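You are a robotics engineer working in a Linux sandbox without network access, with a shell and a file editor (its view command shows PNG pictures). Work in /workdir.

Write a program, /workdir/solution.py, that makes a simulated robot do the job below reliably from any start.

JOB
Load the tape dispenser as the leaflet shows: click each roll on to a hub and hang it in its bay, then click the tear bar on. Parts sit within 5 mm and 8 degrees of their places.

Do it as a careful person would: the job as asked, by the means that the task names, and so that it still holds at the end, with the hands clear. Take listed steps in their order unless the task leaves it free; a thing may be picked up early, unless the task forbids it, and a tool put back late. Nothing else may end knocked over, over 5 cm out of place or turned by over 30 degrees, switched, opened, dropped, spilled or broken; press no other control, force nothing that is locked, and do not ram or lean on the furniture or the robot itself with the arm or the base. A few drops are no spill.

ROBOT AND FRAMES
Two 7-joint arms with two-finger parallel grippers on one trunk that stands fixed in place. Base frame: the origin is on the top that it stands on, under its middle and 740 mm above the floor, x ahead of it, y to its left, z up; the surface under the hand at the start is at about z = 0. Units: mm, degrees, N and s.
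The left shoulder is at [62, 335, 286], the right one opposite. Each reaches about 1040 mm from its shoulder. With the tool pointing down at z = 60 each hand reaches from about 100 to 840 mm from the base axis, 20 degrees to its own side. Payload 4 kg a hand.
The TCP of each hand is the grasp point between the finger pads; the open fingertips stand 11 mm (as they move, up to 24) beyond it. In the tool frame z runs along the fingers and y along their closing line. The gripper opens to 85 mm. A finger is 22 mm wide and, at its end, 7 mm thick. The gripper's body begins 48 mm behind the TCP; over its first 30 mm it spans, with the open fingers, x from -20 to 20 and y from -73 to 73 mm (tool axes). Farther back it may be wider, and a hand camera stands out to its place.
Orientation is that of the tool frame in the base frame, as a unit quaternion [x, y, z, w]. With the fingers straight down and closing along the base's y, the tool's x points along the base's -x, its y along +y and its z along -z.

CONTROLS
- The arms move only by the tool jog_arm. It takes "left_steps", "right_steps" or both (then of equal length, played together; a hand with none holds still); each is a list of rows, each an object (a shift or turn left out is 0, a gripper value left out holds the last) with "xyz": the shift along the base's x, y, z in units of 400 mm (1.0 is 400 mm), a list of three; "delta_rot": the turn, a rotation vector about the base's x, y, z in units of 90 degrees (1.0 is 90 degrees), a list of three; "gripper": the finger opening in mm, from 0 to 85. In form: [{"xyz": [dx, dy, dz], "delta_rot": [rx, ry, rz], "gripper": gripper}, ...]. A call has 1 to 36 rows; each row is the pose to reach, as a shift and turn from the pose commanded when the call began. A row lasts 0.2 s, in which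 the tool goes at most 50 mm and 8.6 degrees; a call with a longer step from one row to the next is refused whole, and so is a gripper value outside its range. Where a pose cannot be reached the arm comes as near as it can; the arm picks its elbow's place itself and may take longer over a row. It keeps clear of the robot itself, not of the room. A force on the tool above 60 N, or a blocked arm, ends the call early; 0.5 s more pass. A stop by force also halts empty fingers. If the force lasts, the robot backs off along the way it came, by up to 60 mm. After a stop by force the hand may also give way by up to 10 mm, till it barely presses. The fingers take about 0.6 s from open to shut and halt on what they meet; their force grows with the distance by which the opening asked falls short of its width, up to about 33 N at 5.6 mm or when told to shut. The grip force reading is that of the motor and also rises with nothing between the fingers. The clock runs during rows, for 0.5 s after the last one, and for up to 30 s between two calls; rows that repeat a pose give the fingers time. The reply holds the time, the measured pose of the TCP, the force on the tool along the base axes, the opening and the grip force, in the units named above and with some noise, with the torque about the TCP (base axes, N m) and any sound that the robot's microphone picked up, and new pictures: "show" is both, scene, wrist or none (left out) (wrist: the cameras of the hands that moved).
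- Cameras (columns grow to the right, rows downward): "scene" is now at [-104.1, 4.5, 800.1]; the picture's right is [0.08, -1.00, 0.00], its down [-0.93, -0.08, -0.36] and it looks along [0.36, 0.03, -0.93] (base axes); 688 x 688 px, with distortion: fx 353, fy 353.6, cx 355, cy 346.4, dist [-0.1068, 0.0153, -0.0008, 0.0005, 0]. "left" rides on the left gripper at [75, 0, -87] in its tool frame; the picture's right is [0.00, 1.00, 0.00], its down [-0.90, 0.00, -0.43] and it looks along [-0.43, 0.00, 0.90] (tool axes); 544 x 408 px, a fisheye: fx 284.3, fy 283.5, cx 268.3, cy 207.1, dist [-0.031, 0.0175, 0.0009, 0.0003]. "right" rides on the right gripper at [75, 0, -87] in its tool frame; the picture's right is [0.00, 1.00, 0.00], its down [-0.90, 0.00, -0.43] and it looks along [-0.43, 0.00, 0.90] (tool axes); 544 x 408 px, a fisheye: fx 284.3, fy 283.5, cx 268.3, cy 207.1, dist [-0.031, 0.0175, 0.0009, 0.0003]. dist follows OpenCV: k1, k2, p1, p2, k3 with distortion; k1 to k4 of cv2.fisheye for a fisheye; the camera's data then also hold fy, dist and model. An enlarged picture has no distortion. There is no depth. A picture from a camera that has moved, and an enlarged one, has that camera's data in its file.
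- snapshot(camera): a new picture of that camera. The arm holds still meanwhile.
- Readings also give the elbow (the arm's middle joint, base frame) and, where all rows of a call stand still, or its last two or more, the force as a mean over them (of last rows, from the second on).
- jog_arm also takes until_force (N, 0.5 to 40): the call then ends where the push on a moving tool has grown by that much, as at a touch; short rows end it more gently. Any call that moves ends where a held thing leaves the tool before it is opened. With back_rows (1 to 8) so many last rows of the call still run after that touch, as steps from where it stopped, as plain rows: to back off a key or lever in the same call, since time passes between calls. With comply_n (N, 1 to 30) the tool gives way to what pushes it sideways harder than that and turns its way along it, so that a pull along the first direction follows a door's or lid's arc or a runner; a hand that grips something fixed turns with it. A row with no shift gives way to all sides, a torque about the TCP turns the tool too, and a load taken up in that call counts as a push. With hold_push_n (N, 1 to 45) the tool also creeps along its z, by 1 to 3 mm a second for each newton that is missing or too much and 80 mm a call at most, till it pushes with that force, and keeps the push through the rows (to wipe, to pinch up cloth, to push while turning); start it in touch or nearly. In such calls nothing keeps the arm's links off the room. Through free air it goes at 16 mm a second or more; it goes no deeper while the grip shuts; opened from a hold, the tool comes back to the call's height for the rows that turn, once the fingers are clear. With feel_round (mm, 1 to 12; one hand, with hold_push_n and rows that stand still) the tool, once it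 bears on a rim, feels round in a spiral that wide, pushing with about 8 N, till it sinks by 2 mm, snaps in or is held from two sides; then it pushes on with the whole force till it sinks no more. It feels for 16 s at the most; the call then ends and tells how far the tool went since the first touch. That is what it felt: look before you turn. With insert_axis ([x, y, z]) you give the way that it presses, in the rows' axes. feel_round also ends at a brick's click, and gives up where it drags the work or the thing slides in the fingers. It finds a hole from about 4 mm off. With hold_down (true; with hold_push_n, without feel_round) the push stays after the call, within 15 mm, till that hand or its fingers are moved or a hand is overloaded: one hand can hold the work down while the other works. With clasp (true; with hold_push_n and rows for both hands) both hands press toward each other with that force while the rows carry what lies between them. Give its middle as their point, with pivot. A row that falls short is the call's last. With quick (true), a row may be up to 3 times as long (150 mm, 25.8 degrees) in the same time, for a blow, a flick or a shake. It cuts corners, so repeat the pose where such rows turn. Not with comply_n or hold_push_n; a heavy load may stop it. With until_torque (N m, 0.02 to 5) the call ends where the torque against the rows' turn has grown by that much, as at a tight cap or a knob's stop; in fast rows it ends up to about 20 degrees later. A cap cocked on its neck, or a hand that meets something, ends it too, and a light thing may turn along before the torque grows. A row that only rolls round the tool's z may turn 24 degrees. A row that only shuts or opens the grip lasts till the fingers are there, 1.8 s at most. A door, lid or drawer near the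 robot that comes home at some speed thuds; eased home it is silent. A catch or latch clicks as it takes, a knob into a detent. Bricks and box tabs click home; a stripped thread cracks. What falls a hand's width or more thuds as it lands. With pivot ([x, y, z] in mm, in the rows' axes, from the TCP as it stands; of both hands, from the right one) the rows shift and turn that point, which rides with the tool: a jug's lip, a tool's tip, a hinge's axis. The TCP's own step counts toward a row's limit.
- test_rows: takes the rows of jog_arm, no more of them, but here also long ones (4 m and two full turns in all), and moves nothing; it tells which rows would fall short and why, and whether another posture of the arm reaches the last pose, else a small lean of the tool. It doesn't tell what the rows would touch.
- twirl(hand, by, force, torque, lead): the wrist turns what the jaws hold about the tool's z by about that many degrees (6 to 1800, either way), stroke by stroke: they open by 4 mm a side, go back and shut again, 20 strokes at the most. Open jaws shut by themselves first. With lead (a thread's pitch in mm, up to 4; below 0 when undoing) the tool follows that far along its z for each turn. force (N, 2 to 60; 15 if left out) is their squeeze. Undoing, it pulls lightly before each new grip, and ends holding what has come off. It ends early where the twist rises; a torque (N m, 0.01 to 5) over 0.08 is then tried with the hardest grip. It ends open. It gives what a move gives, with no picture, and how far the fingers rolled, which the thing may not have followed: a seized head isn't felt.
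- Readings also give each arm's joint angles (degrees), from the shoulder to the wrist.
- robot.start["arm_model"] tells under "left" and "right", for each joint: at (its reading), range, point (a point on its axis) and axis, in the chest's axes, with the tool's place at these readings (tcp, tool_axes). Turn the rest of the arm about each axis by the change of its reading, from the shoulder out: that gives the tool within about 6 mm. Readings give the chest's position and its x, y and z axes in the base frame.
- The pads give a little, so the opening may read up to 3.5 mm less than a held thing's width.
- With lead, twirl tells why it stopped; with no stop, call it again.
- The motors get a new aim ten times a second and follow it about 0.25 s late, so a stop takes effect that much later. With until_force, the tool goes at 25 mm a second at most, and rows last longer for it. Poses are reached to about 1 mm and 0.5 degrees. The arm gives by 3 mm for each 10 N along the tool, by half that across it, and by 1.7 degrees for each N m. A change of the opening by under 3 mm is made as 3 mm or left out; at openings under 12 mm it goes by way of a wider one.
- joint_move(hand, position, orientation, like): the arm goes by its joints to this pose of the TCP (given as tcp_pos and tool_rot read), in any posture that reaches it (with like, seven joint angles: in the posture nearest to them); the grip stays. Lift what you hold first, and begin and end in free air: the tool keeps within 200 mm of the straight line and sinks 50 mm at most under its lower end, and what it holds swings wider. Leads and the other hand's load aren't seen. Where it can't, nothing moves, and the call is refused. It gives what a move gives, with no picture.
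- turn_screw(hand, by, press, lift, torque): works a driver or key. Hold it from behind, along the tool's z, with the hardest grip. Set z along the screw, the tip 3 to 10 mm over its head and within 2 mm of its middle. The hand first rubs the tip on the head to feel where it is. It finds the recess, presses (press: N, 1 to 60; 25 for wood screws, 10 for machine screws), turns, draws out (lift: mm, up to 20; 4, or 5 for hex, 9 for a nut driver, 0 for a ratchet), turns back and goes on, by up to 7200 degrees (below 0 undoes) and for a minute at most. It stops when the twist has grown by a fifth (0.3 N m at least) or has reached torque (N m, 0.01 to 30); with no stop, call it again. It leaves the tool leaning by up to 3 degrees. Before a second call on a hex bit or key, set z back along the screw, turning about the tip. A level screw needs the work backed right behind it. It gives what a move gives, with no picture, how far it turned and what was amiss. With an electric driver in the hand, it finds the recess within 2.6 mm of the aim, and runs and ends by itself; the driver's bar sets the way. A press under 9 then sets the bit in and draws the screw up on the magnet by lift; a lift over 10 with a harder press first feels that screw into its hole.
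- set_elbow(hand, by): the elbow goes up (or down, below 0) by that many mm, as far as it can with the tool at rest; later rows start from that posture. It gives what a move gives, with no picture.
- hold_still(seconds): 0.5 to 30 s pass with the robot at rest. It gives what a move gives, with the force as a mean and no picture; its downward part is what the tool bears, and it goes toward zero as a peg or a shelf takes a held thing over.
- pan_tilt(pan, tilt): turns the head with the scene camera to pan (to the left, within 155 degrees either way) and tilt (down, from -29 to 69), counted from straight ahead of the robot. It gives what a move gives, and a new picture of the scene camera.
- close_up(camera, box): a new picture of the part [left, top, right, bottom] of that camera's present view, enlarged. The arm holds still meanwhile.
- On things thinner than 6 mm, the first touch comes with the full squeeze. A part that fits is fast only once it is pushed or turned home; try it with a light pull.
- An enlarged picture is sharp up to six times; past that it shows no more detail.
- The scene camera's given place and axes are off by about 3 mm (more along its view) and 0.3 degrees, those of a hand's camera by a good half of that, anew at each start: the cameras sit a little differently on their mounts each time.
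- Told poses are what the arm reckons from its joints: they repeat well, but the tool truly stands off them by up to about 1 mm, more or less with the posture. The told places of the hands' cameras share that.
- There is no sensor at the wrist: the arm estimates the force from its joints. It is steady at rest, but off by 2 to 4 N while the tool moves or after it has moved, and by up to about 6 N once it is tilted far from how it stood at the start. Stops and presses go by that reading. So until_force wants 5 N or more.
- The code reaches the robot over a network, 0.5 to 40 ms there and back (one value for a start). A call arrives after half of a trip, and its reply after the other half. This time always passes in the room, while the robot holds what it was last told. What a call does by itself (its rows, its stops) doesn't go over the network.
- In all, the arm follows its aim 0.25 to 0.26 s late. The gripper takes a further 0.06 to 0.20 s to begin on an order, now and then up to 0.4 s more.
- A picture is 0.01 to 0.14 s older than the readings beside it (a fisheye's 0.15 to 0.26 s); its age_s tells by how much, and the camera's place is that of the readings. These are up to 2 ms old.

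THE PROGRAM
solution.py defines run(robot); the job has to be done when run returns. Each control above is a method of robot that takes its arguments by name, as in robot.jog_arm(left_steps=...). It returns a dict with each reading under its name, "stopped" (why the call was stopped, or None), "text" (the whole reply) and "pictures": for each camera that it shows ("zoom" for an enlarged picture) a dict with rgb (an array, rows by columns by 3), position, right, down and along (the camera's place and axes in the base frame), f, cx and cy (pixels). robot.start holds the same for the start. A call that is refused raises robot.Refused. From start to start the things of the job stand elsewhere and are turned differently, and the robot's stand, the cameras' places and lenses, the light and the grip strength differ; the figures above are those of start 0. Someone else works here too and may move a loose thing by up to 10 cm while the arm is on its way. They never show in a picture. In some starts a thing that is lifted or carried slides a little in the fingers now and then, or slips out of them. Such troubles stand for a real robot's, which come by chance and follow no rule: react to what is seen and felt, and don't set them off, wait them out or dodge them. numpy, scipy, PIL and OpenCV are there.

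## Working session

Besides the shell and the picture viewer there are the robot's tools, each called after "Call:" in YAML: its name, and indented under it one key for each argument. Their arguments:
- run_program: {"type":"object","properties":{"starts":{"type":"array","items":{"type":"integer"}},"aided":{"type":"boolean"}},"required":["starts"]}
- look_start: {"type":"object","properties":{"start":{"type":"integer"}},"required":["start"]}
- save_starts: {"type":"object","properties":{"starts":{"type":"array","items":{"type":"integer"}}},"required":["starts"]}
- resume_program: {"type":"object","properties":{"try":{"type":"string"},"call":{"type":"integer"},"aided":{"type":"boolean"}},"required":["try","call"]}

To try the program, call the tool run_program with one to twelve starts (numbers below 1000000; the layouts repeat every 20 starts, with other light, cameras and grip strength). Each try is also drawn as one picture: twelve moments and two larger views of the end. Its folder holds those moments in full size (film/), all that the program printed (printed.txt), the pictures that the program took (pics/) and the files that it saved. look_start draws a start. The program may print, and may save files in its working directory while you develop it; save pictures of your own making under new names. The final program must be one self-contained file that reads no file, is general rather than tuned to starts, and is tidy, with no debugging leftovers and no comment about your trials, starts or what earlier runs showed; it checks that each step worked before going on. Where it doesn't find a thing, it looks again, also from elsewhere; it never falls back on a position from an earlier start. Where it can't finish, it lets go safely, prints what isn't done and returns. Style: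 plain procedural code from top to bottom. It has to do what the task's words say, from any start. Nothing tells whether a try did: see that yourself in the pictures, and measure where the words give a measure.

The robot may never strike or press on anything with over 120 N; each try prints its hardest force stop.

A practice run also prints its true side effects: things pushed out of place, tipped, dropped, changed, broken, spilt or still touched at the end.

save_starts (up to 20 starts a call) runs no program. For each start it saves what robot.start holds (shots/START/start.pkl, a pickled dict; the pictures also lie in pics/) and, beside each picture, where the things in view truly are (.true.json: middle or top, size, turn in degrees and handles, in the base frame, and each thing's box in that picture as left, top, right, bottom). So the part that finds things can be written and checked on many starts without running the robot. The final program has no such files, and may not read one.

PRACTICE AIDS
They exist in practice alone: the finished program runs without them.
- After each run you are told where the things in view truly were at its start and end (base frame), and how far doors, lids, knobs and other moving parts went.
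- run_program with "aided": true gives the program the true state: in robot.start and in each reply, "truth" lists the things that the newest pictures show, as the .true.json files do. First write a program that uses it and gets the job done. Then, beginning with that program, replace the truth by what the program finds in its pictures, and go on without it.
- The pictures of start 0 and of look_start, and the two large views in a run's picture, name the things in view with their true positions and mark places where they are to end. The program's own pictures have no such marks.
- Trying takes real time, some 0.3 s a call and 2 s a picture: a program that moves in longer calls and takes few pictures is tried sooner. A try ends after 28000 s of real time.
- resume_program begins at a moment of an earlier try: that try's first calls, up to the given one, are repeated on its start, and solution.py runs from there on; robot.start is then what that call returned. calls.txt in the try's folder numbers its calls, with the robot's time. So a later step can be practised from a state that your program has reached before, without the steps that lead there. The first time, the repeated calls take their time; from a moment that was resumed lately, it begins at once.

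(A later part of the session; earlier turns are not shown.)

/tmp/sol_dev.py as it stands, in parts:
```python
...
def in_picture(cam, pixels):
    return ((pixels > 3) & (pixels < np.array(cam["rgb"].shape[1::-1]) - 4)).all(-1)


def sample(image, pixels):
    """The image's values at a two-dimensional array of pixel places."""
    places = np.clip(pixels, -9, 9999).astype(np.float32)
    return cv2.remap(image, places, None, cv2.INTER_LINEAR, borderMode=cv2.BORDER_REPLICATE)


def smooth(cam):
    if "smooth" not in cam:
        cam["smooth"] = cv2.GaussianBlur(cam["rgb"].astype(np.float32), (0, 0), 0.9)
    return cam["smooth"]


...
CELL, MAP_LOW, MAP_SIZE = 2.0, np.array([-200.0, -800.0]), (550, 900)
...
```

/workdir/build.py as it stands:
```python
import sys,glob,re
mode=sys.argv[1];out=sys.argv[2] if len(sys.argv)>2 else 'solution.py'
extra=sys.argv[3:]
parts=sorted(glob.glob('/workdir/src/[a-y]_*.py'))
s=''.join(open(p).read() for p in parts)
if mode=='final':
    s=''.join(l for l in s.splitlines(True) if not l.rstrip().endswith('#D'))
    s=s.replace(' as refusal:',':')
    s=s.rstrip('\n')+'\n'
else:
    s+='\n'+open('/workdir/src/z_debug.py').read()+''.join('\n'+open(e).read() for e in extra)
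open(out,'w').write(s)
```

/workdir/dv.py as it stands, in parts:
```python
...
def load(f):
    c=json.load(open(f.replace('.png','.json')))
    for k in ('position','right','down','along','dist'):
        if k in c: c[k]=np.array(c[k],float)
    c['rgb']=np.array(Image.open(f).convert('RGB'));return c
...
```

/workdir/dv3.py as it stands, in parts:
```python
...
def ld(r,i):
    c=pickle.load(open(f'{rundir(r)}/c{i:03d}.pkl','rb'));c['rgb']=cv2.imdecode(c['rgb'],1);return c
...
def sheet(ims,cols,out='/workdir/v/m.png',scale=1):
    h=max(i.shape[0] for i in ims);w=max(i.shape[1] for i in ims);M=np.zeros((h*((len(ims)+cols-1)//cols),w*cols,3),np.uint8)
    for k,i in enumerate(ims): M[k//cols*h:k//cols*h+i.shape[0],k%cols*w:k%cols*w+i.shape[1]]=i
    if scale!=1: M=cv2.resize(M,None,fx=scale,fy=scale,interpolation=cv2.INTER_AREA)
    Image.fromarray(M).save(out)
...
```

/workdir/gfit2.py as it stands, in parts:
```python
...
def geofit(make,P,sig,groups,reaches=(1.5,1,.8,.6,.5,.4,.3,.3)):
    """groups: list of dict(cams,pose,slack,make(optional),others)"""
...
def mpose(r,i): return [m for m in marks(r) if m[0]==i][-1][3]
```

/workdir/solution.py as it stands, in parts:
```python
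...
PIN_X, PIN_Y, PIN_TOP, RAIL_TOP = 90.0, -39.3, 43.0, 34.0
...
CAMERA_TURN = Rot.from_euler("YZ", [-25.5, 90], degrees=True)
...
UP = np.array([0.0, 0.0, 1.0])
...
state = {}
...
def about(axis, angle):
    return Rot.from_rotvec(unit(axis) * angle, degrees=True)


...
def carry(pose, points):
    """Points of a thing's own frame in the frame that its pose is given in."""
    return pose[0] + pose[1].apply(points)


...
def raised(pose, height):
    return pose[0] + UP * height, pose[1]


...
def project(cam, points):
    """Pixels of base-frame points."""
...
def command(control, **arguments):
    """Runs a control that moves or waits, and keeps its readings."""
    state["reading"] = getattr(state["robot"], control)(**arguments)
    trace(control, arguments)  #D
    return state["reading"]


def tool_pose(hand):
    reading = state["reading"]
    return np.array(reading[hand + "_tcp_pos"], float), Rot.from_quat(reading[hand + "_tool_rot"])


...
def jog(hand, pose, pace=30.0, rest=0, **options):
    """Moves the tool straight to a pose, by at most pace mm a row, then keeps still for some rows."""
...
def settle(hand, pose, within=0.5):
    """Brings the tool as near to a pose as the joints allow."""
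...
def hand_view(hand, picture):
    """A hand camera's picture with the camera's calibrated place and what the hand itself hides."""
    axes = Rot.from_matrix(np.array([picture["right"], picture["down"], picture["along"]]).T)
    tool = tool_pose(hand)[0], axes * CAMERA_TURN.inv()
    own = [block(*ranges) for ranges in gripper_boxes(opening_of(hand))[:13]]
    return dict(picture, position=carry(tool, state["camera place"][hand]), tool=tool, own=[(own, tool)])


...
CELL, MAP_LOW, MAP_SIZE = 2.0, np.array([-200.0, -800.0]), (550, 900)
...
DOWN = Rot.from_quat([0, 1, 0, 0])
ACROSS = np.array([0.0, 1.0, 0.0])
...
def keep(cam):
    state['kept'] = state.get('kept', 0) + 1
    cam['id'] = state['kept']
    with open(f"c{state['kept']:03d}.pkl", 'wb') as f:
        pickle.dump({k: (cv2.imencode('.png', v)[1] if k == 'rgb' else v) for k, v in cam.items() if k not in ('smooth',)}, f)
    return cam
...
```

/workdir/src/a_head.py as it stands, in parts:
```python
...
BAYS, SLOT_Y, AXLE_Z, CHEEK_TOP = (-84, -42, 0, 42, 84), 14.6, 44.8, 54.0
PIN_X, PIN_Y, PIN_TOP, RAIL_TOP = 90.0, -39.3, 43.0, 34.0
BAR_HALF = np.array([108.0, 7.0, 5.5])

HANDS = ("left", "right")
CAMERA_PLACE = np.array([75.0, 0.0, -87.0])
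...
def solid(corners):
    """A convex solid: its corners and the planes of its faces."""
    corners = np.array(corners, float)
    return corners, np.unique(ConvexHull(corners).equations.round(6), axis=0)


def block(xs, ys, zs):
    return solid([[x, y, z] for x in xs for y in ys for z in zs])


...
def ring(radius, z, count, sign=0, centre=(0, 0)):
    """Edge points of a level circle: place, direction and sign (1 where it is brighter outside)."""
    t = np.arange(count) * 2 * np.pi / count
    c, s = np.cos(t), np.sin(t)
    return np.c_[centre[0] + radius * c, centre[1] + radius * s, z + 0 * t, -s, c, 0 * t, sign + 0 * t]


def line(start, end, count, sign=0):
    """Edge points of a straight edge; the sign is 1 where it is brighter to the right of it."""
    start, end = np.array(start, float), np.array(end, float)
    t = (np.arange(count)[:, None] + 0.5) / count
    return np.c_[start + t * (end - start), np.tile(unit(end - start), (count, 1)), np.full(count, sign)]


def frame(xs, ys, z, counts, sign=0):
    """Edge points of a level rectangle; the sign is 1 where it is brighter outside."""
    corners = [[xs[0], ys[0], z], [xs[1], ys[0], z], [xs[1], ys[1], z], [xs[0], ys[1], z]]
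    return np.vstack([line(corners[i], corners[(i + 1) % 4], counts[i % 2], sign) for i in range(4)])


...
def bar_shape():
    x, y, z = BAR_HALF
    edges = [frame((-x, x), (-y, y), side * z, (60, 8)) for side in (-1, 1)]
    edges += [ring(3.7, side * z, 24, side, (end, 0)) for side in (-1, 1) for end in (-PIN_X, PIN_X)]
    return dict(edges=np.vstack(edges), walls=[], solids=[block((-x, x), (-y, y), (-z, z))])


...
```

```bash
cd /workdir && tail -n +6 runs/011_start4/log.txt | grep -v "joint" | cut -c1-170; python3 dv3.py 011 4 0.85 3-14
```

```text
ranked 43 [(19.9, 'right', 5), (20.0, 'right', 2), (20.3, 'right', 5)] [-21.9   40.51 -55.32 121.74  32.29  51.96 125.76]
    16.4 jog_a r [313.7, -231.7, 88.7] [-0.1, 15.1, 0.1] F [0.0, 0.3, 2.7] g 30.5   
SEE 3 locate bar [ 308.5 -232.1    5.2] tilt 0.0 toward 173 yaw -179.8 share 0.98
    17.9 jog_a r [313.2, -232.1, 53.9] [0.5, 14.9, -0.1] F [3.0, 0.5, 0.9] g 30.5   
SEE 4 locate bar [ 308.4 -232.1    5. ] tilt 0.0 toward 173 yaw -179.8 share 1.0
    19.9 jog_a r [313.4, -231.8, 28.1] [-0.1, 15.1, -0.0] F [0.8, 0.5, 0.2] g 30.5 {'until_force': 8}  
    21.0 jog_a r [313.6, -233.2, 28.6] [0.4, 14.9, 0.0] F [2.0, 0.1, 0.9] g 30.5   
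    22.1 jog_a r [312.3, -231.9, 28.6] [0.4, 14.9, 0.0] F [1.0, 2.2, 2.2] g 30.5   
    23.3 jog_a r [313.4, -231.6, 28.6] [-0.1, 15.1, -0.0] F [1.2, 0.2, 0.2] g 30.5   
    24.4 jog_a r [313.4, -231.8, 28.6] [-0.1, 15.1, -0.0] F [0.6, -0.1, -0.1] g 14.0   
    25.7 jog_a r [313.8, -231.7, 41.2] [-0.1, 15.1, -0.0] F [2.0, 0.6, -0.4] g 14.0   
    27.0 jog_a r [313.5, -231.7, 89.2] [-0.1, 15.1, -0.0] F [1.9, 0.3, 0.0] g 14.0   
SEE 5 held bar [ 309.2 -231.8   65.6] tilt 0.7 toward -8 yaw -179.9 share 0.84
   in hand [-1.29 -0.32 24.09] -> [-2.01 -0.08 23.87] [-0.07  0.64 -0.  ]
ranked 5 [(5.6, 'right', 1), (6.1, 'right', 1), (6.4, 'right', 1)] [ 54.2   21.35   3.84 122.8  -22.46  25.54  53.4 ]
    34.8 jog_a r [277.7, 11.3, 122.9] [-95.2, 14.3, -0.0] F [0.7, 0.4, 0.8] g 14.0   
SEE 6 locate dispenser [316.   12.1  -0.1] tilt 0.1 toward -32 yaw -95.5 share 0.94
    36.0 jog_a r [276.4, 12.0, 93.1] [-95.6, 14.8, -0.1] F [2.1, -0.3, 0.2] g 14.0   
SEE 7 locate dispenser [316.2  12.8  -0. ] tilt 0.1 toward -62 yaw -95.4 share 0.93
SEE 8 held bar [276.7  16.7  69.3] tilt 0.8 toward 78 yaw 84.5 share 0.91
   in hand [-2.01 -0.08 23.87] -> [-1.49 -0.07 24.25] [-0.07 -1.09  0.08]
    37.3 jog_a r [276.7, 11.2, 76.6] [-95.8, 15.3, -0.3] F [0.7, 2.1, -1.3] g 14.0   
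    40.9 jog_a r [276.9, 11.3, 63.4] [-95.7, 15.5, -0.2] F [-1.1, 1.6, 4.4] g 14.0 {'until_force': 8}  
bar above seat [ 0.18 -0.05  0.13]
    42.8 jog_a r [276.9, 11.2, 63.4] [-95.7, 15.4, -0.2] F [-0.5, 1.5, 1.1] g 21.3   
    44.9 jog_a r [276.7, 11.3, 112.2] [-95.7, 15.9, -0.3] F [1.6, 2.9, 2.1] g 21.3   
ranked 10 [(3.7, 'right', 0), (3.9, 'right', 0), (4.2, 'right', 0)] [ 71.78  36.37  14.64  93.8  -11.17  51.22  31.71]
    48.1 jog_a r [285.5, 106.2, 116.2] [-95.3, 0.2, -0.0] F [1.4, -0.3, 1.1] g 0.0   
SEE 11 locate bar [277.   15.1  39.3] tilt 0.1 toward 39 yaw 84.5 share 1.0
   in dispenser [  1.38 -39.28  39.26]
    49.5 jog_a r [285.7, 105.9, 77.3] [-95.8, 0.0, 0.0] F [0.6, 0.2, 0.6] g 0.0   
    51.9 jog_a r [285.9, 106.7, 70.2] [-95.3, 0.0, 0.0] F [2.5, 0.5, 1.3] g 0.0 {'until_force': 6} stopped in row 8 (right hand): the force on the tool changed by as much
touch [ 0.29  0.69 -1.13]
    54.0 jog_a r [285.8, 106.6, 69.2] [-95.3, -0.1, -0.1] F [-1.4, -3.8, 25.4] g 0.0 {'hold_push_n': 25}  
    56.1 jog_a r [285.9, 106.7, 69.2] [-95.3, -0.1, -0.1] F [-3.0, -6.6, 35.2] g 0.0 {'hold_push_n': 35}  
    58.3 jog_a r [285.9, 106.7, 69.1] [-95.3, -0.1, -0.1] F [-4.5, -9.5, 44.8] g 0.0 {'hold_push_n': 45}  
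    60.2 jog_a r [285.0, 105.2, 93.5] [-95.3, 0.0, 0.0] F [0.6, 0.8, -0.9] g 0.0   
SEE 12 locate bar [277.2  15.2  39.2] tilt 0.0 toward 75 yaw 84.5 share 1.0
   in dispenser [  1.2  -39.07  39.19]
ranked 10 [(4.1, 'right', 0), (4.2, 'right', 0), (4.5, 'right', 0)] [ 62.87  20.46  15.57 124.21  -9.24  36.35  43.79]
    63.1 jog_a r [268.5, -73.5, 116.2] [-95.2, 0.2, -0.0] F [1.4, 2.7, 2.0] g 0.0   
SEE 13 locate bar [277.   15.5  39.2] tilt 0.0 toward 51 yaw 84.3 share 1.0
   in dispenser [  0.93 -39.33  39.19]
    64.5 jog_a r [268.4, -73.4, 77.0] [-95.7, 0.0, 0.0] F [0.5, 0.4, 0.4] g 0.0   
    66.8 jog_a r [268.6, -72.4, 70.3] [-95.7, 0.1, 0.1] F [1.4, 1.1, 4.1] g 0.0 {'until_force': 6} stopped in row 8 (right hand): the force on the tool changed by as much
touch [ 0.03  0.78 -0.83]
    68.9 jog_a r [268.9, -72.7, 69.4] [-95.7, 0.3, -0.0] F [-0.5, -3.8, 26.0] g 0.0 {'hold_push_n': 25}  
    71.0 jog_a r [268.9, -72.7, 69.3] [-95.7, 0.4, 0.1] F [-1.8, -5.4, 36.2] g 0.0 {'hold_push_n': 35}  
    73.1 jog_a r [268.9, -72.7, 69.3] [-95.7, 0.3, -0.0] F [-2.7, -6.6, 43.8] g 0.0 {'hold_push_n': 45}  
    75.1 jog_a r [268.1, -73.6, 99.9] [-95.2, 0.1, 0.1] F [2.9, -0.2, 0.1] g 0.0   
SEE 14 locate bar [277.1  15.7  39.2] tilt 0.0 toward 53 yaw 84.3 share 1.0
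   in dispenser [  0.71 -39.21  39.24]
```

View /workdir/v/m.png

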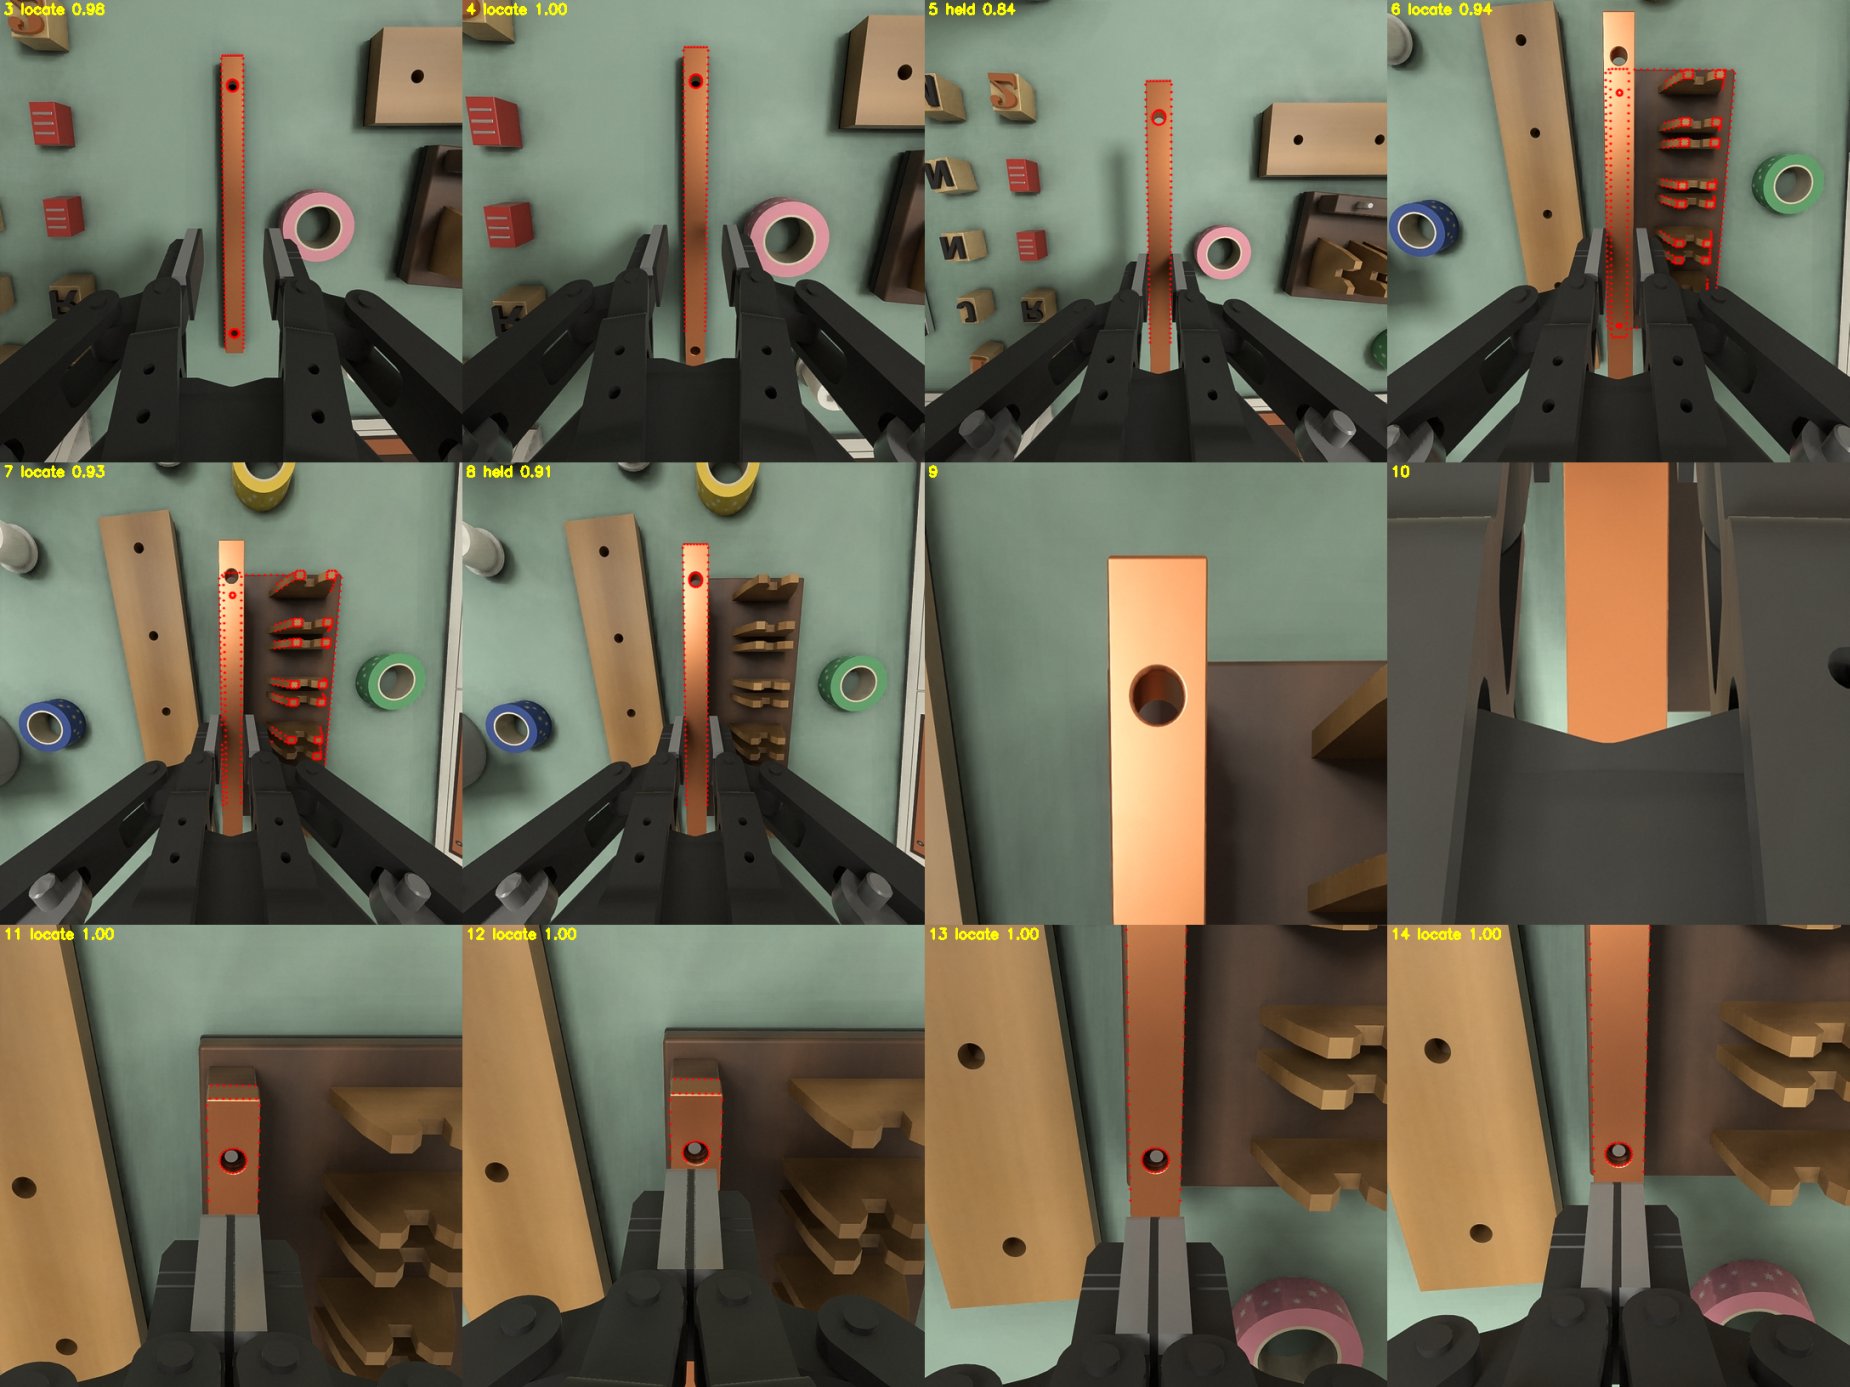

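```bash
cd /workdir && grep -n "heard" runs/011_start4/log.txt runs/010_start4/log.txt | cut -c1-400; grep -n "stopped in row" runs/011_start4/log.txt | cut -c150-600; tail -30 runs/011_start4/calls.txt | cut -c1-150
```

```text
runs/010_start4/log.txt:107:    122.6 jog_a r [213.4, 89.8, 60.4] [0.2, -0.1, 0.1] F [0.7, -1.5, 24.9] g 29.7 {'hold_push_n': 25}  heard: snap
 tool changed by as much as was asked; the commanded pose now lies on the row's line, as far along as the tool got stopped in row 8 (right hand): the force on the tool changed by as much as was asked; the commanded pose now lies on the row's line, as far along as the tool got
 tool changed by as much as was asked; the commanded pose now lies on the row's line, as far along as the tool got stopped in row 8 (right hand): the force on the tool changed by as much as was asked; the commanded pose now lies on the row's line, as far along as the tool got
27 36.0 s close_up
28 36.1 s close_up
29 37.3 s jog_arm
30 37.3 s close_up
31 37.4 s close_up
32 40.9 s jog_arm
33 42.8 s jog_arm
34 44.9 s jog_arm
35 47.2 s joint_move
36 47.2 s test_rows
37 48.1 s jog_arm
38 48.2 s close_up
39 49.5 s jog_arm
40 51.9 s jog_arm
41 54.0 s jog_arm
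42 56.1 s jog_arm
43 58.3 s jog_arm
44 60.2 s jog_arm
45 60.2 s close_up
46 62.4 s joint_move
47 62.4 s test_rows
48 63.1 s jog_arm
49 63.1 s close_up
50 64.5 s jog_arm
51 66.8 s jog_arm
52 68.9 s jog_arm
53 71.0 s jog_arm
54 73.1 s jog_arm
55 75.1 s jog_arm
56 75.1 s close_up
```

```bash
cd /workdir && cat > x2.py <<'EOF'
def begin(robot):
    state.update(robot=robot,reading=robot.start,held=None,clutter=np.zeros(MAP_SIZE,np.float32),things=[])
    state['camera place']={'left':np.array([72.4,-.2,-85.99]),'right':np.array([72.91,.99,-86.29])}
def close_up(hand, place, half):
    lens=dict(f=284.3,fy=283.5,cx=268.3,cy=207.1,dist=[-0.031,0.0175,0.0009,0.0003],model='fisheye');tool=tool_pose(hand)
    right, down, along = (tool[1] * CAMERA_TURN).as_matrix().T
    cam = dict(lens, position=carry(tool, state["camera place"][hand]), right=right, down=down, along=along)
    size = np.array([543.,407.])
    reach = min(cam["f"] * np.arctan2(half, np.linalg.norm(place - cam["position"])), size[1] / 2)
    middle = np.clip(project(cam, place), reach, size - reach)
    reply = state["robot"].close_up(camera=hand, box=[*map(float, middle - reach), *map(float, middle + reach)])
    return keep(hand_view(hand, reply["pictures"]["zoom"]))
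def run(robot):
    begin(robot)
    if 'right_tcp_pos' not in robot.start: command('hold_still',seconds=.5)
    D=(np.array([316.4,12.4,0]),about(UP,-95.3));h='right'
    def side():
        R=D[1]*about(UP,90)*about(ACROSS,-50)*DOWN
        p=carry(D,[0,PIN_Y+15,105])
        jog(h,(p+UP*20,D[1]*DOWN));jog(h,(p,R),rest=3)
        for x in (-90,0,90): close_up(h,carry(D,[x,PIN_Y-7,35]),22)
        jog(h,(p+UP*20,D[1]*DOWN))
    jog(h,raised(tool_pose(h),30))
    side()
    pose=carry(D,[0,PIN_Y,46+24.2]),D[1]*DOWN
    settle(h,raised(pose,6));jog(h,raised(pose,-5),pace=1.5,until_force=6)
    for f in (15,25,35,45):
        command("jog_arm", **{h + "_steps": [{"xyz": [0, 0, 0]}] * 8}, hold_push_n=f)
    jog(h,raised(pose,60))
    side()
EOF
python3 build.py dev solution.py x2.py
```

```text
(no output)
```

Call:
resume_program:
  try: "011_start4"
  call: 55

```text
start 4: the program ran to its end; ended at 108 s after 20 calls; force stops 0; side effects: none; picture: runs/012_start4/film.png
truly, at the start (base frame, mm): tape dispenser middle [317.0, 12.0, 27.0], turned -95.0 degrees; tape hub middle [248.0, 232.0, 19.0], turned -117.0 degrees; tape hub middle [149.0, 246.0, 19.0], turned -103.0 degrees; tape hub middle [405.0, 260.0, 19.0], turned 147.0 degrees; tape hub middle [109.0, 169.0, 19.0], turned 9.0 degrees; tape hub middle [415.0, -138.0, 19.0], turned 178.0 degrees; pink starry tape roll middle [312.0, -174.0, 10.0], turned -80.0 degrees; yellow starry tape roll middle [319.0, 205.0, 10.0], turned -93.0 degrees; green starry tape roll middle [424.0, 27.0, 10.0], turned -31.0 degrees; blue starry tape roll middle [101.0, 16.0, 10.0], turned 179.0 degrees; black starry tape roll middle [288.0, 340.0, 10.0], turned 39.0 degrees; copper tear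 bar middle [309.0, -232.0, 6.0], turned -180.0 degrees; tape leaflet middle [578.0, 17.0, 133.0], turned -88.0 degrees; letter e block middle [429.0, -352.0, 12.0], turned -92.0 degrees; letter r block middle [367.0, -352.0, 12.0], turned -90.0 degrees; red line lock middle [305.0, -352.0, 10.0], turned -90.0 degrees
truly, at the end (base frame, mm): tape dispenser middle [317.0, 12.0, 27.0], turned -95.0 degrees; tape hub middle [248.0, 232.0, 19.0], turned -117.0 degrees; tape hub middle [149.0, 246.0, 19.0], turned -103.0 degrees; tape hub middle [405.0, 260.0, 19.0], turned 147.0 degrees; tape hub middle [109.0, 169.0, 19.0], turned 9.0 degrees; tape hub middle [415.0, -138.0, 19.0], turned 178.0 degrees; pink starry tape roll middle [312.0, -174.0, 10.0], turned -80.0 degrees; yellow starry tape roll middle [319.0, 205.0, 10.0], turned -93.0 degrees; green starry tape roll middle [424.0, 27.0, 10.0], turned -31.0 degrees; blue starry tape roll middle [101.0, 16.0, 10.0], turned 179.0 degrees; black starry tape roll middle [288.0, 340.0, 10.0], turned 39.0 degrees; copper tear bar middle [277.0, 16.0, 40.0], turned 84.0 degrees; hub holder middle [215.0, 20.0, 8.0], turned -90.0 degrees; tape leaflet middle [578.0, 17.0, 133.0], turned -88.0 degrees; red tape gun middle [259.0, 551.0, 29.0], turned 10.0 degrees; red line lock middle [305.0, -352.0, 10.0], turned -90.0 degrees
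truly, parts that move: brown carton right wall turns from 90 (shut) to 0 (open) degrees: 2 at the start, 2 to 2 on the way, 2 at the end
```

```bash
cd /workdir && cut -c1-150 runs/012_start4/log.txt | grep -n "force\|push"; python3 dv3.py 012 3 0.9 1-6
```

```text
6:    89.0 jog_a r [277.2, 16.0, 70.2] [-95.5, 0.0, 0.0] F [1.8, 0.4, 1.9] g 0.0 {'until_force': 6} stopped in row 6 (right hand): the force on the tool
7:    91.1 jog_a r [277.2, 16.1, 69.9] [-95.5, 0.0, 0.2] F [1.4, -2.5, 14.8] g 0.0 {'hold_push_n': 15}  
8:    93.2 jog_a r [277.2, 15.8, 69.1] [-95.5, 0.0, 0.2] F [-2.6, -4.0, 24.0] g 0.0 {'hold_push_n': 25}  heard: snap
9:    95.4 jog_a r [277.2, 15.8, 69.1] [-95.5, 0.0, 0.2] F [-4.2, -6.7, 35.2] g 0.0 {'hold_push_n': 35}  
10:    97.5 jog_a r [277.2, 15.8, 69.0] [-95.5, 0.1, 0.1] F [-5.4, -8.7, 44.1] g 0.0 {'hold_push_n': 45}  
```

View /workdir/v/m.png

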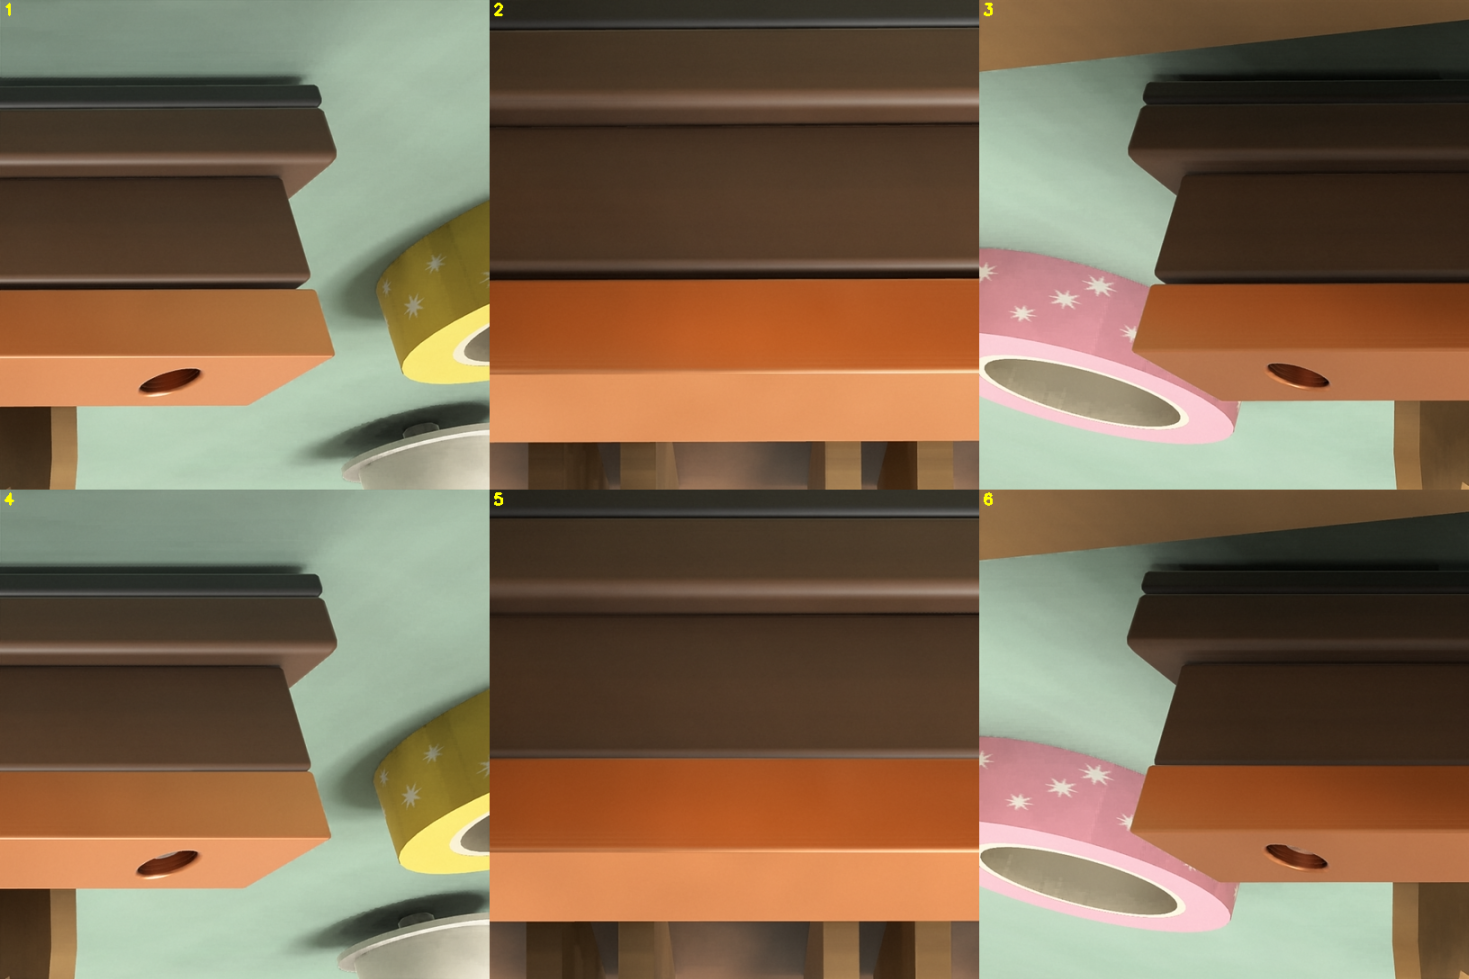

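```bash
cd /workdir && cat > /tmp/t.py <<'EOF'
exec(open('/workdir/gfit2.py').read())
def mk(p):
    x,y,z=p['x'],p['y'],p['z']
    edges = [frame((-x, x), (-y, y), side * z, (80, 10)) for side in (-1, 1)]
    edges += [ring(p['r'], z, 30, 1, (end, 0)) for end in (-p['px'], p['px'])]
    return dict(edges=np.vstack(edges), walls=[], solids=[block((-x, x), (-y, y), (-z, z))])
P=dict(x=108,y=7,z=5.5,r=3.7,px=90)
r='011'
groups=[dict(cams=[ld(r,i) for i in (3,4)],pose=mpose(r,4),slack=(1,1,1,.2,.2,1)),
 dict(cams=[ld(r,i) for i in (11,12,13,14)]+[ld('012',i) for i in(1,2,3)],pose=raised(mpose(r,12),1),slack=(1,1,1,1,1,1))]
P=geofit(mk,P,{},groups,reaches=(1,.8,.6,.5,.4,.3))
def mk2(p):
    solids = [block((-114, 114), (-50, 50), (0, p['bz'])), block((-p['rx'], p['rx']), (p['r0'], p['r1']), (14, p['rz']))]
    edges = [frame((-p['bx'], p['bx']), (p['b0'], p['b1']), p['bz'], (60, 30)), frame((-p['rx'], p['rx']), (p['r0'], p['r1']), p['rz'], (40, 5))]
    edges += [ring(p['pr'], p['pz'], 16, 0, (x, p['py'])) for x in (-PIN_X, PIN_X)]
    for bay in BAYS:
        for xs in ((bay - p['co'], bay - p['ci']), (bay + p['ci'], bay + p['co'])):
            solids.append(solid([[x, SLOT_Y + side * y, z] for x in xs for side in (-1, 1) for y, z in ((p['t1'], p['cz']), (p['w']+2.5, 16))]))
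            for side in (-1, 1):
                edges.append(frame(xs, sorted(SLOT_Y + side * np.array([p['t0'], p['t1']])), p['cz'], (4, 4)))
                edges += [line([x, SLOT_Y + side * p['t1'], p['cz']], [x, SLOT_Y + side * p['w'], 29], 4) for x in xs]
    return dict(edges=np.vstack(edges), walls=[], solids=solids)
P=dict(bx=114,b0=-50.6,b1=50.6,bz=14.5,rx=108,r0=-46,r1=-32.8,rz=34,pr=1.8,pz=43,py=-39.3,ci=12,co=17,t0=7.3,t1=13,cz=54,w=21.5)
fs=sorted(glob.glob('runs/007*/z*disp.pkl')+glob.glob('runs/008*/z*disp.pkl')+glob.glob('runs/006*/z*disp.pkl'));print(len(fs))
c=pickle.load(open(fs[0],'rb'));print([k for k in c])
EOF
python3 /tmp/t.py; ls runs/007* runs/008* | tr '\n' ' '
```

```text
x=107.38±0.05 y=6.91±0.01 z=5.87±0.02 r=3.55±0.02 px=89.66±0.04
inl 0.8992497320471597
[ 308.3 -232.1    5.5] tilt 0.0 toward 17 yaw -179.8
[277.1  16.2  40.7] tilt 0.4 toward 170 yaw 84.4
36
['position', 'right', 'down', 'along', 'f', 'cx', 'cy', 'age_s', 'rgb', 'tcp', 'quat', 'width', 'hand', 'tag']
runs/007_start5: calls.txt film film.png log.txt pics printed.txt solution.py z001_fing.pkl z002_hold.pkl z003_hold.pkl z004_hold.pkl z005_hold.pkl z006_hold.pkl z007_hold.pkl z008_hold.pkl z009_fing.pkl z010_fing.pkl z011_hold.pkl z012_hold.pkl z013_hold.pkl z014_hold.pkl z015_hold.pkl z016_hold.pkl z017_hold.pkl z018_fing.pkl  runs/008_start4: calls.txt film film.png log.txt pics printed.txt solution.py z001_a.pkl z002_a.pkl 
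```

Call:
save_starts:
  starts: [20,21,22,23,24,25,26,27,28,29,30,31,32,33,34,35,36,37,38,39]

```text
shots/20: start.pkl, pics/000_scene.true.json, pics/000_right.true.json, pics/000_left.true.json
shots/21: start.pkl, pics/000_scene.true.json, pics/000_right.true.json, pics/000_left.true.json
shots/22: start.pkl, pics/000_scene.true.json, pics/000_right.true.json, pics/000_left.true.json
shots/23: start.pkl, pics/000_scene.true.json, pics/000_right.true.json, pics/000_left.true.json
shots/24: start.pkl, pics/000_scene.true.json, pics/000_right.true.json, pics/000_left.true.json
shots/25: start.pkl, pics/000_scene.true.json, pics/000_right.true.json, pics/000_left.true.json
shots/26: start.pkl, pics/000_scene.true.json, pics/000_right.true.json, pics/000_left.true.json
shots/27: start.pkl, pics/000_scene.true.json, pics/000_right.true.json, pics/000_left.true.json
shots/28: start.pkl, pics/000_scene.true.json, pics/000_right.true.json, pics/000_left.true.json
shots/29: start.pkl, pics/000_scene.true.json, pics/000_right.true.json, pics/000_left.true.json
shots/30: start.pkl, pics/000_scene.true.json, pics/000_right.true.json, pics/000_left.true.json
shots/31: start.pkl, pics/000_scene.true.json, pics/000_right.true.json, pics/000_left.true.json
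shots/32: start.pkl, pics/000_scene.true.json, pics/000_right.true.json, pics/000_left.true.json
shots/33: start.pkl, pics/000_scene.true.json, pics/000_right.true.json, pics/000_left.true.json
shots/34: start.pkl, pics/000_scene.true.json, pics/000_right.true.json, pics/000_left.true.json
shots/35: start.pkl, pics/000_scene.true.json, pics/000_right.true.json, pics/000_left.true.json
shots/36: start.pkl, pics/000_scene.true.json, pics/000_right.true.json, pics/000_left.true.json
shots/37: start.pkl, pics/000_scene.true.json, pics/000_right.true.json, pics/000_left.true.json
shots/38: start.pkl, pics/000_scene.true.json, pics/000_right.true.json, pics/000_left.true.json
shots/39: start.pkl, pics/000_scene.true.json, pics/000_right.true.json, pics/000_left.true.json
```

```bash
cd /workdir && sed -i 's/BAR_HALF = np.array(\[108.0, 7.0, 5.5\])/BAR_HALF = np.array([107.8, 6.92, 5.7])/; s/ring(3.7, side \* z, 24, side/ring(3.57, side * z, 24, side/' src/a_head.py && cat > src/d_survey.py <<'EOF'
# ---------------------------------------------------------------- finding the things

CELLS = np.stack(np.meshgrid(*[low + CELL * np.arange(size) for low, size in zip(MAP_LOW, MAP_SIZE)], indexing="ij"), -1)


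def from_above(cam, height):
    """A picture as seen from straight above on the map's cells at some height, and the cells that it shows."""
    pixels = project(cam, np.dstack([CELLS, np.full(MAP_SIZE, height)]))
    return sample(smooth(cam), pixels), in_picture(cam, pixels)


def tints(colours, shown):
    """Each cell's redness, blueness and brightness, as logarithms of their ratio to the table's."""
    logs = np.log(colours + 8.0)
    values = np.dstack([logs[..., 0] - logs[..., 1], logs[..., 2] - logs[..., 1], logs.mean(2)])
    near = values[shown & (abs(CELLS[..., 0] - 270) < 220) & (abs(CELLS[..., 1] - 100) < 500)]
    near = near[(near[:, 0] < -0.07) & (near[:, 2] > 3.8)]
    if len(near) < 300:
        return values, np.zeros(MAP_SIZE, bool)
    values = values - np.median(near, 0).astype(np.float32)
    return values, shown
EOF
cat > ds.py <<'EOF'
exec(open('/workdir/dv3.py').read().split("if __name__")[0])
NAMES={'tape hub':'hub','tape dispenser':'dispenser','copper tear bar':'bar','hub holder':'holder'}
def kind_of(t): return NAMES.get(t['name']) or (t['name'].split()[0] if 'tape roll' in t['name'] else None)
def shot(n):
    s=pickle.load(open(f'/workdir/shots/{n}/start.pkl','rb'))
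    tr={}
    for c in('scene','left','right'):
        tr[c]=json.load(open(f'/workdir/shots/{n}/pics/000_{c}.true.json'))['things']
    state.update(reading=s,held=None,things=[]);state['camera place']={h:CAMERA_PLACE for h in HANDS}
    cams={'scene':s['pictures']['scene'],**{h:hand_view(h,s['pictures'][h]) for h in HANDS}}
    return s,cams,tr
def crop(im): return im[60:420,170:780][::-1,::-1]
EOF
cat > /tmp/t.py <<'EOF'
exec(open('/workdir/ds.py').read())
import collections
st=collections.defaultdict(list);ims=[]
for n in range(40):
    s,cams,tr=shot(n)
    for cn,c in cams.items():
        col,shown=from_above(c,15.)
        v,ok=tints(col,shown)
        if n in(3,10,25,33) : ims.append(np.uint8(crop(col*shown[...,None])))
        if not ok.any(): continue
        logs=np.log(col+8);off=(np.dstack([logs[...,0]-logs[...,1],logs[...,2]-logs[...,1],logs.mean(2)])-v)[0,0];st['table abs',cn=='scene'].append(off)
        for t in tr[cn]:
            k=kind_of(t)
            if not k: continue
            p=np.array(t['centre'],float);pose=(p*[1,1,0],about(UP,t['yaw']))
            pts={'hub':ring(8,29,12),'bar':line([-80,0,11],[80,0,11],12),'holder':line([-140,14,16],[140,14,16],12),'dispenser':line([-100,-25,15],[100,-25,15],12)}.get(k,ring(20.5,19,12))[:,:3]
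            # sample with a small search for camera error
            best=None
            for dx in range(-6,7,2):
              for dy in range(-6,7,2):
                px=project(c,carry(pose,pts)+[dx,dy,0])
                if not in_picture(c,px).all(): continue
                l=np.log(sample(smooth(c),px[None])[0]+8);f=np.c_[l[:,0]-l[:,1],l[:,2]-l[:,1],l.mean(1)]-off
                sc=np.linalg.norm(np.median(f,0)*[1,1,.4])-1.5*np.linalg.norm(f.std(0)*[1,1,.4])-.003*np.hypot(dx,dy)
                if best is None or sc>best[0]: best=(sc,np.median(f,0))
            if best: st[k,cn=='scene'].append(best[1])
for k in sorted(st):
    a=np.array(st[k]);print(k,len(a),*[np.percentile(a[:,i],[3,15,50,85,97]) for i in range(3)])
sheet(ims,3)
EOF
python3 /tmp/t.py
```

```text
('bar', False) 50 [0.41 0.55 0.58 0.6  0.61] [-0.35 -0.34 -0.33 -0.31 -0.23] [-0.54 -0.48 -0.41 -0.22 -0.04]
('bar', True) 40 [0.55 0.57 0.58 0.6  0.61] [-0.33 -0.32 -0.32 -0.3  -0.3 ] [-0.51 -0.48 -0.42 -0.26 -0.11]
('black', False) 40 [0.09 0.1  0.13 0.14 0.15] [0.02 0.04 0.06 0.07 0.08] [-0.89 -0.79 -0.65 -0.5  -0.36]
('black', True) 40 [0.08 0.11 0.12 0.13 0.14] [-0.02  0.01  0.03  0.04  0.05] [-0.93 -0.84 -0.6  -0.49 -0.39]
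('blue', False) 47 [-0.1  -0.08 -0.06 -0.02  0.01] [0.37 0.44 0.5  0.54 0.56] [-0.61 -0.52 -0.45 -0.4  -0.35]
('blue', True) 40 [-0.05 -0.04 -0.02  0.    0.01] [0.32 0.35 0.4  0.45 0.48] [-0.54 -0.51 -0.39 -0.33 -0.29]
('dispenser', False) 78 [0.22 0.25 0.29 0.35 0.37] [-0.09 -0.08 -0.02  0.02  0.04] [-1.5  -1.32 -1.03 -0.78 -0.64]
('dispenser', True) 40 [0.36 0.36 0.37 0.38 0.42] [-0.16 -0.15 -0.11 -0.08 -0.07] [-1.12 -0.99 -0.92 -0.73 -0.68]
('green', False) 49 [-0.29 -0.28 -0.25 -0.2  -0.16] [-0.25 -0.23 -0.2  -0.17 -0.14] [-0.25 -0.19 -0.08  0.05  0.1 ]
('green', True) 40 [-0.21 -0.2  -0.19 -0.16  0.09] [-0.21 -0.19 -0.18 -0.15  0.01] [-0.35 -0.22 -0.06  0.04  0.22]
('holder', False) 15 [0.25 0.32 0.36 0.39 0.4 ] [-0.32 -0.29 -0.26 -0.15 -0.14] [-0.21 -0.2  -0.1   0.02  0.09]
('holder', True) 9 [0.37 0.38 0.39 0.4  0.44] [-0.31 -0.31 -0.29 -0.29 -0.29] [-0.34 -0.33 -0.24 -0.14  0.04]
('hub', False) 198 [0.1  0.13 0.14 0.15 0.17] [0.04 0.04 0.05 0.08 0.11] [0.14 0.26 0.34 0.44 0.55]
('hub', True) 200 [0.13 0.14 0.15 0.15 0.18] [0.03 0.04 0.05 0.06 0.08] [0.03 0.24 0.36 0.45 0.59]
('pink', False) 54 [0.33 0.4  0.45 0.47 0.48] [0.13 0.14 0.15 0.16 0.16] [-0.03  0.11  0.16  0.19  0.23]
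('pink', True) 40 [0.39 0.4  0.42 0.43 0.45] [0.11 0.12 0.13 0.14 0.15] [-0.06  0.08  0.16  0.23  0.29]
('table abs', False) 80 [-0.2  -0.18 -0.14 -0.1  -0.08] [-0.15 -0.13 -0.09 -0.05 -0.04] [4.86 4.97 5.08 5.21 5.28]
('table abs', True) 40 [-0.21 -0.18 -0.15 -0.12 -0.1 ] [-0.14 -0.13 -0.09 -0.04 -0.  ] [4.87 4.96 5.05 5.12 5.19]
('yellow', False) 22 [0.12 0.16 0.23 0.27 0.28] [-0.63 -0.6  -0.52 -0.36 -0.28] [-0.03  0.01  0.08  0.21  0.31]
('yellow', True) 40 [0.13 0.16 0.22 0.24 0.25] [-0.52 -0.48 -0.42 -0.33  0.06] [-0.21 -0.08  0.09  0.26  0.38]
```

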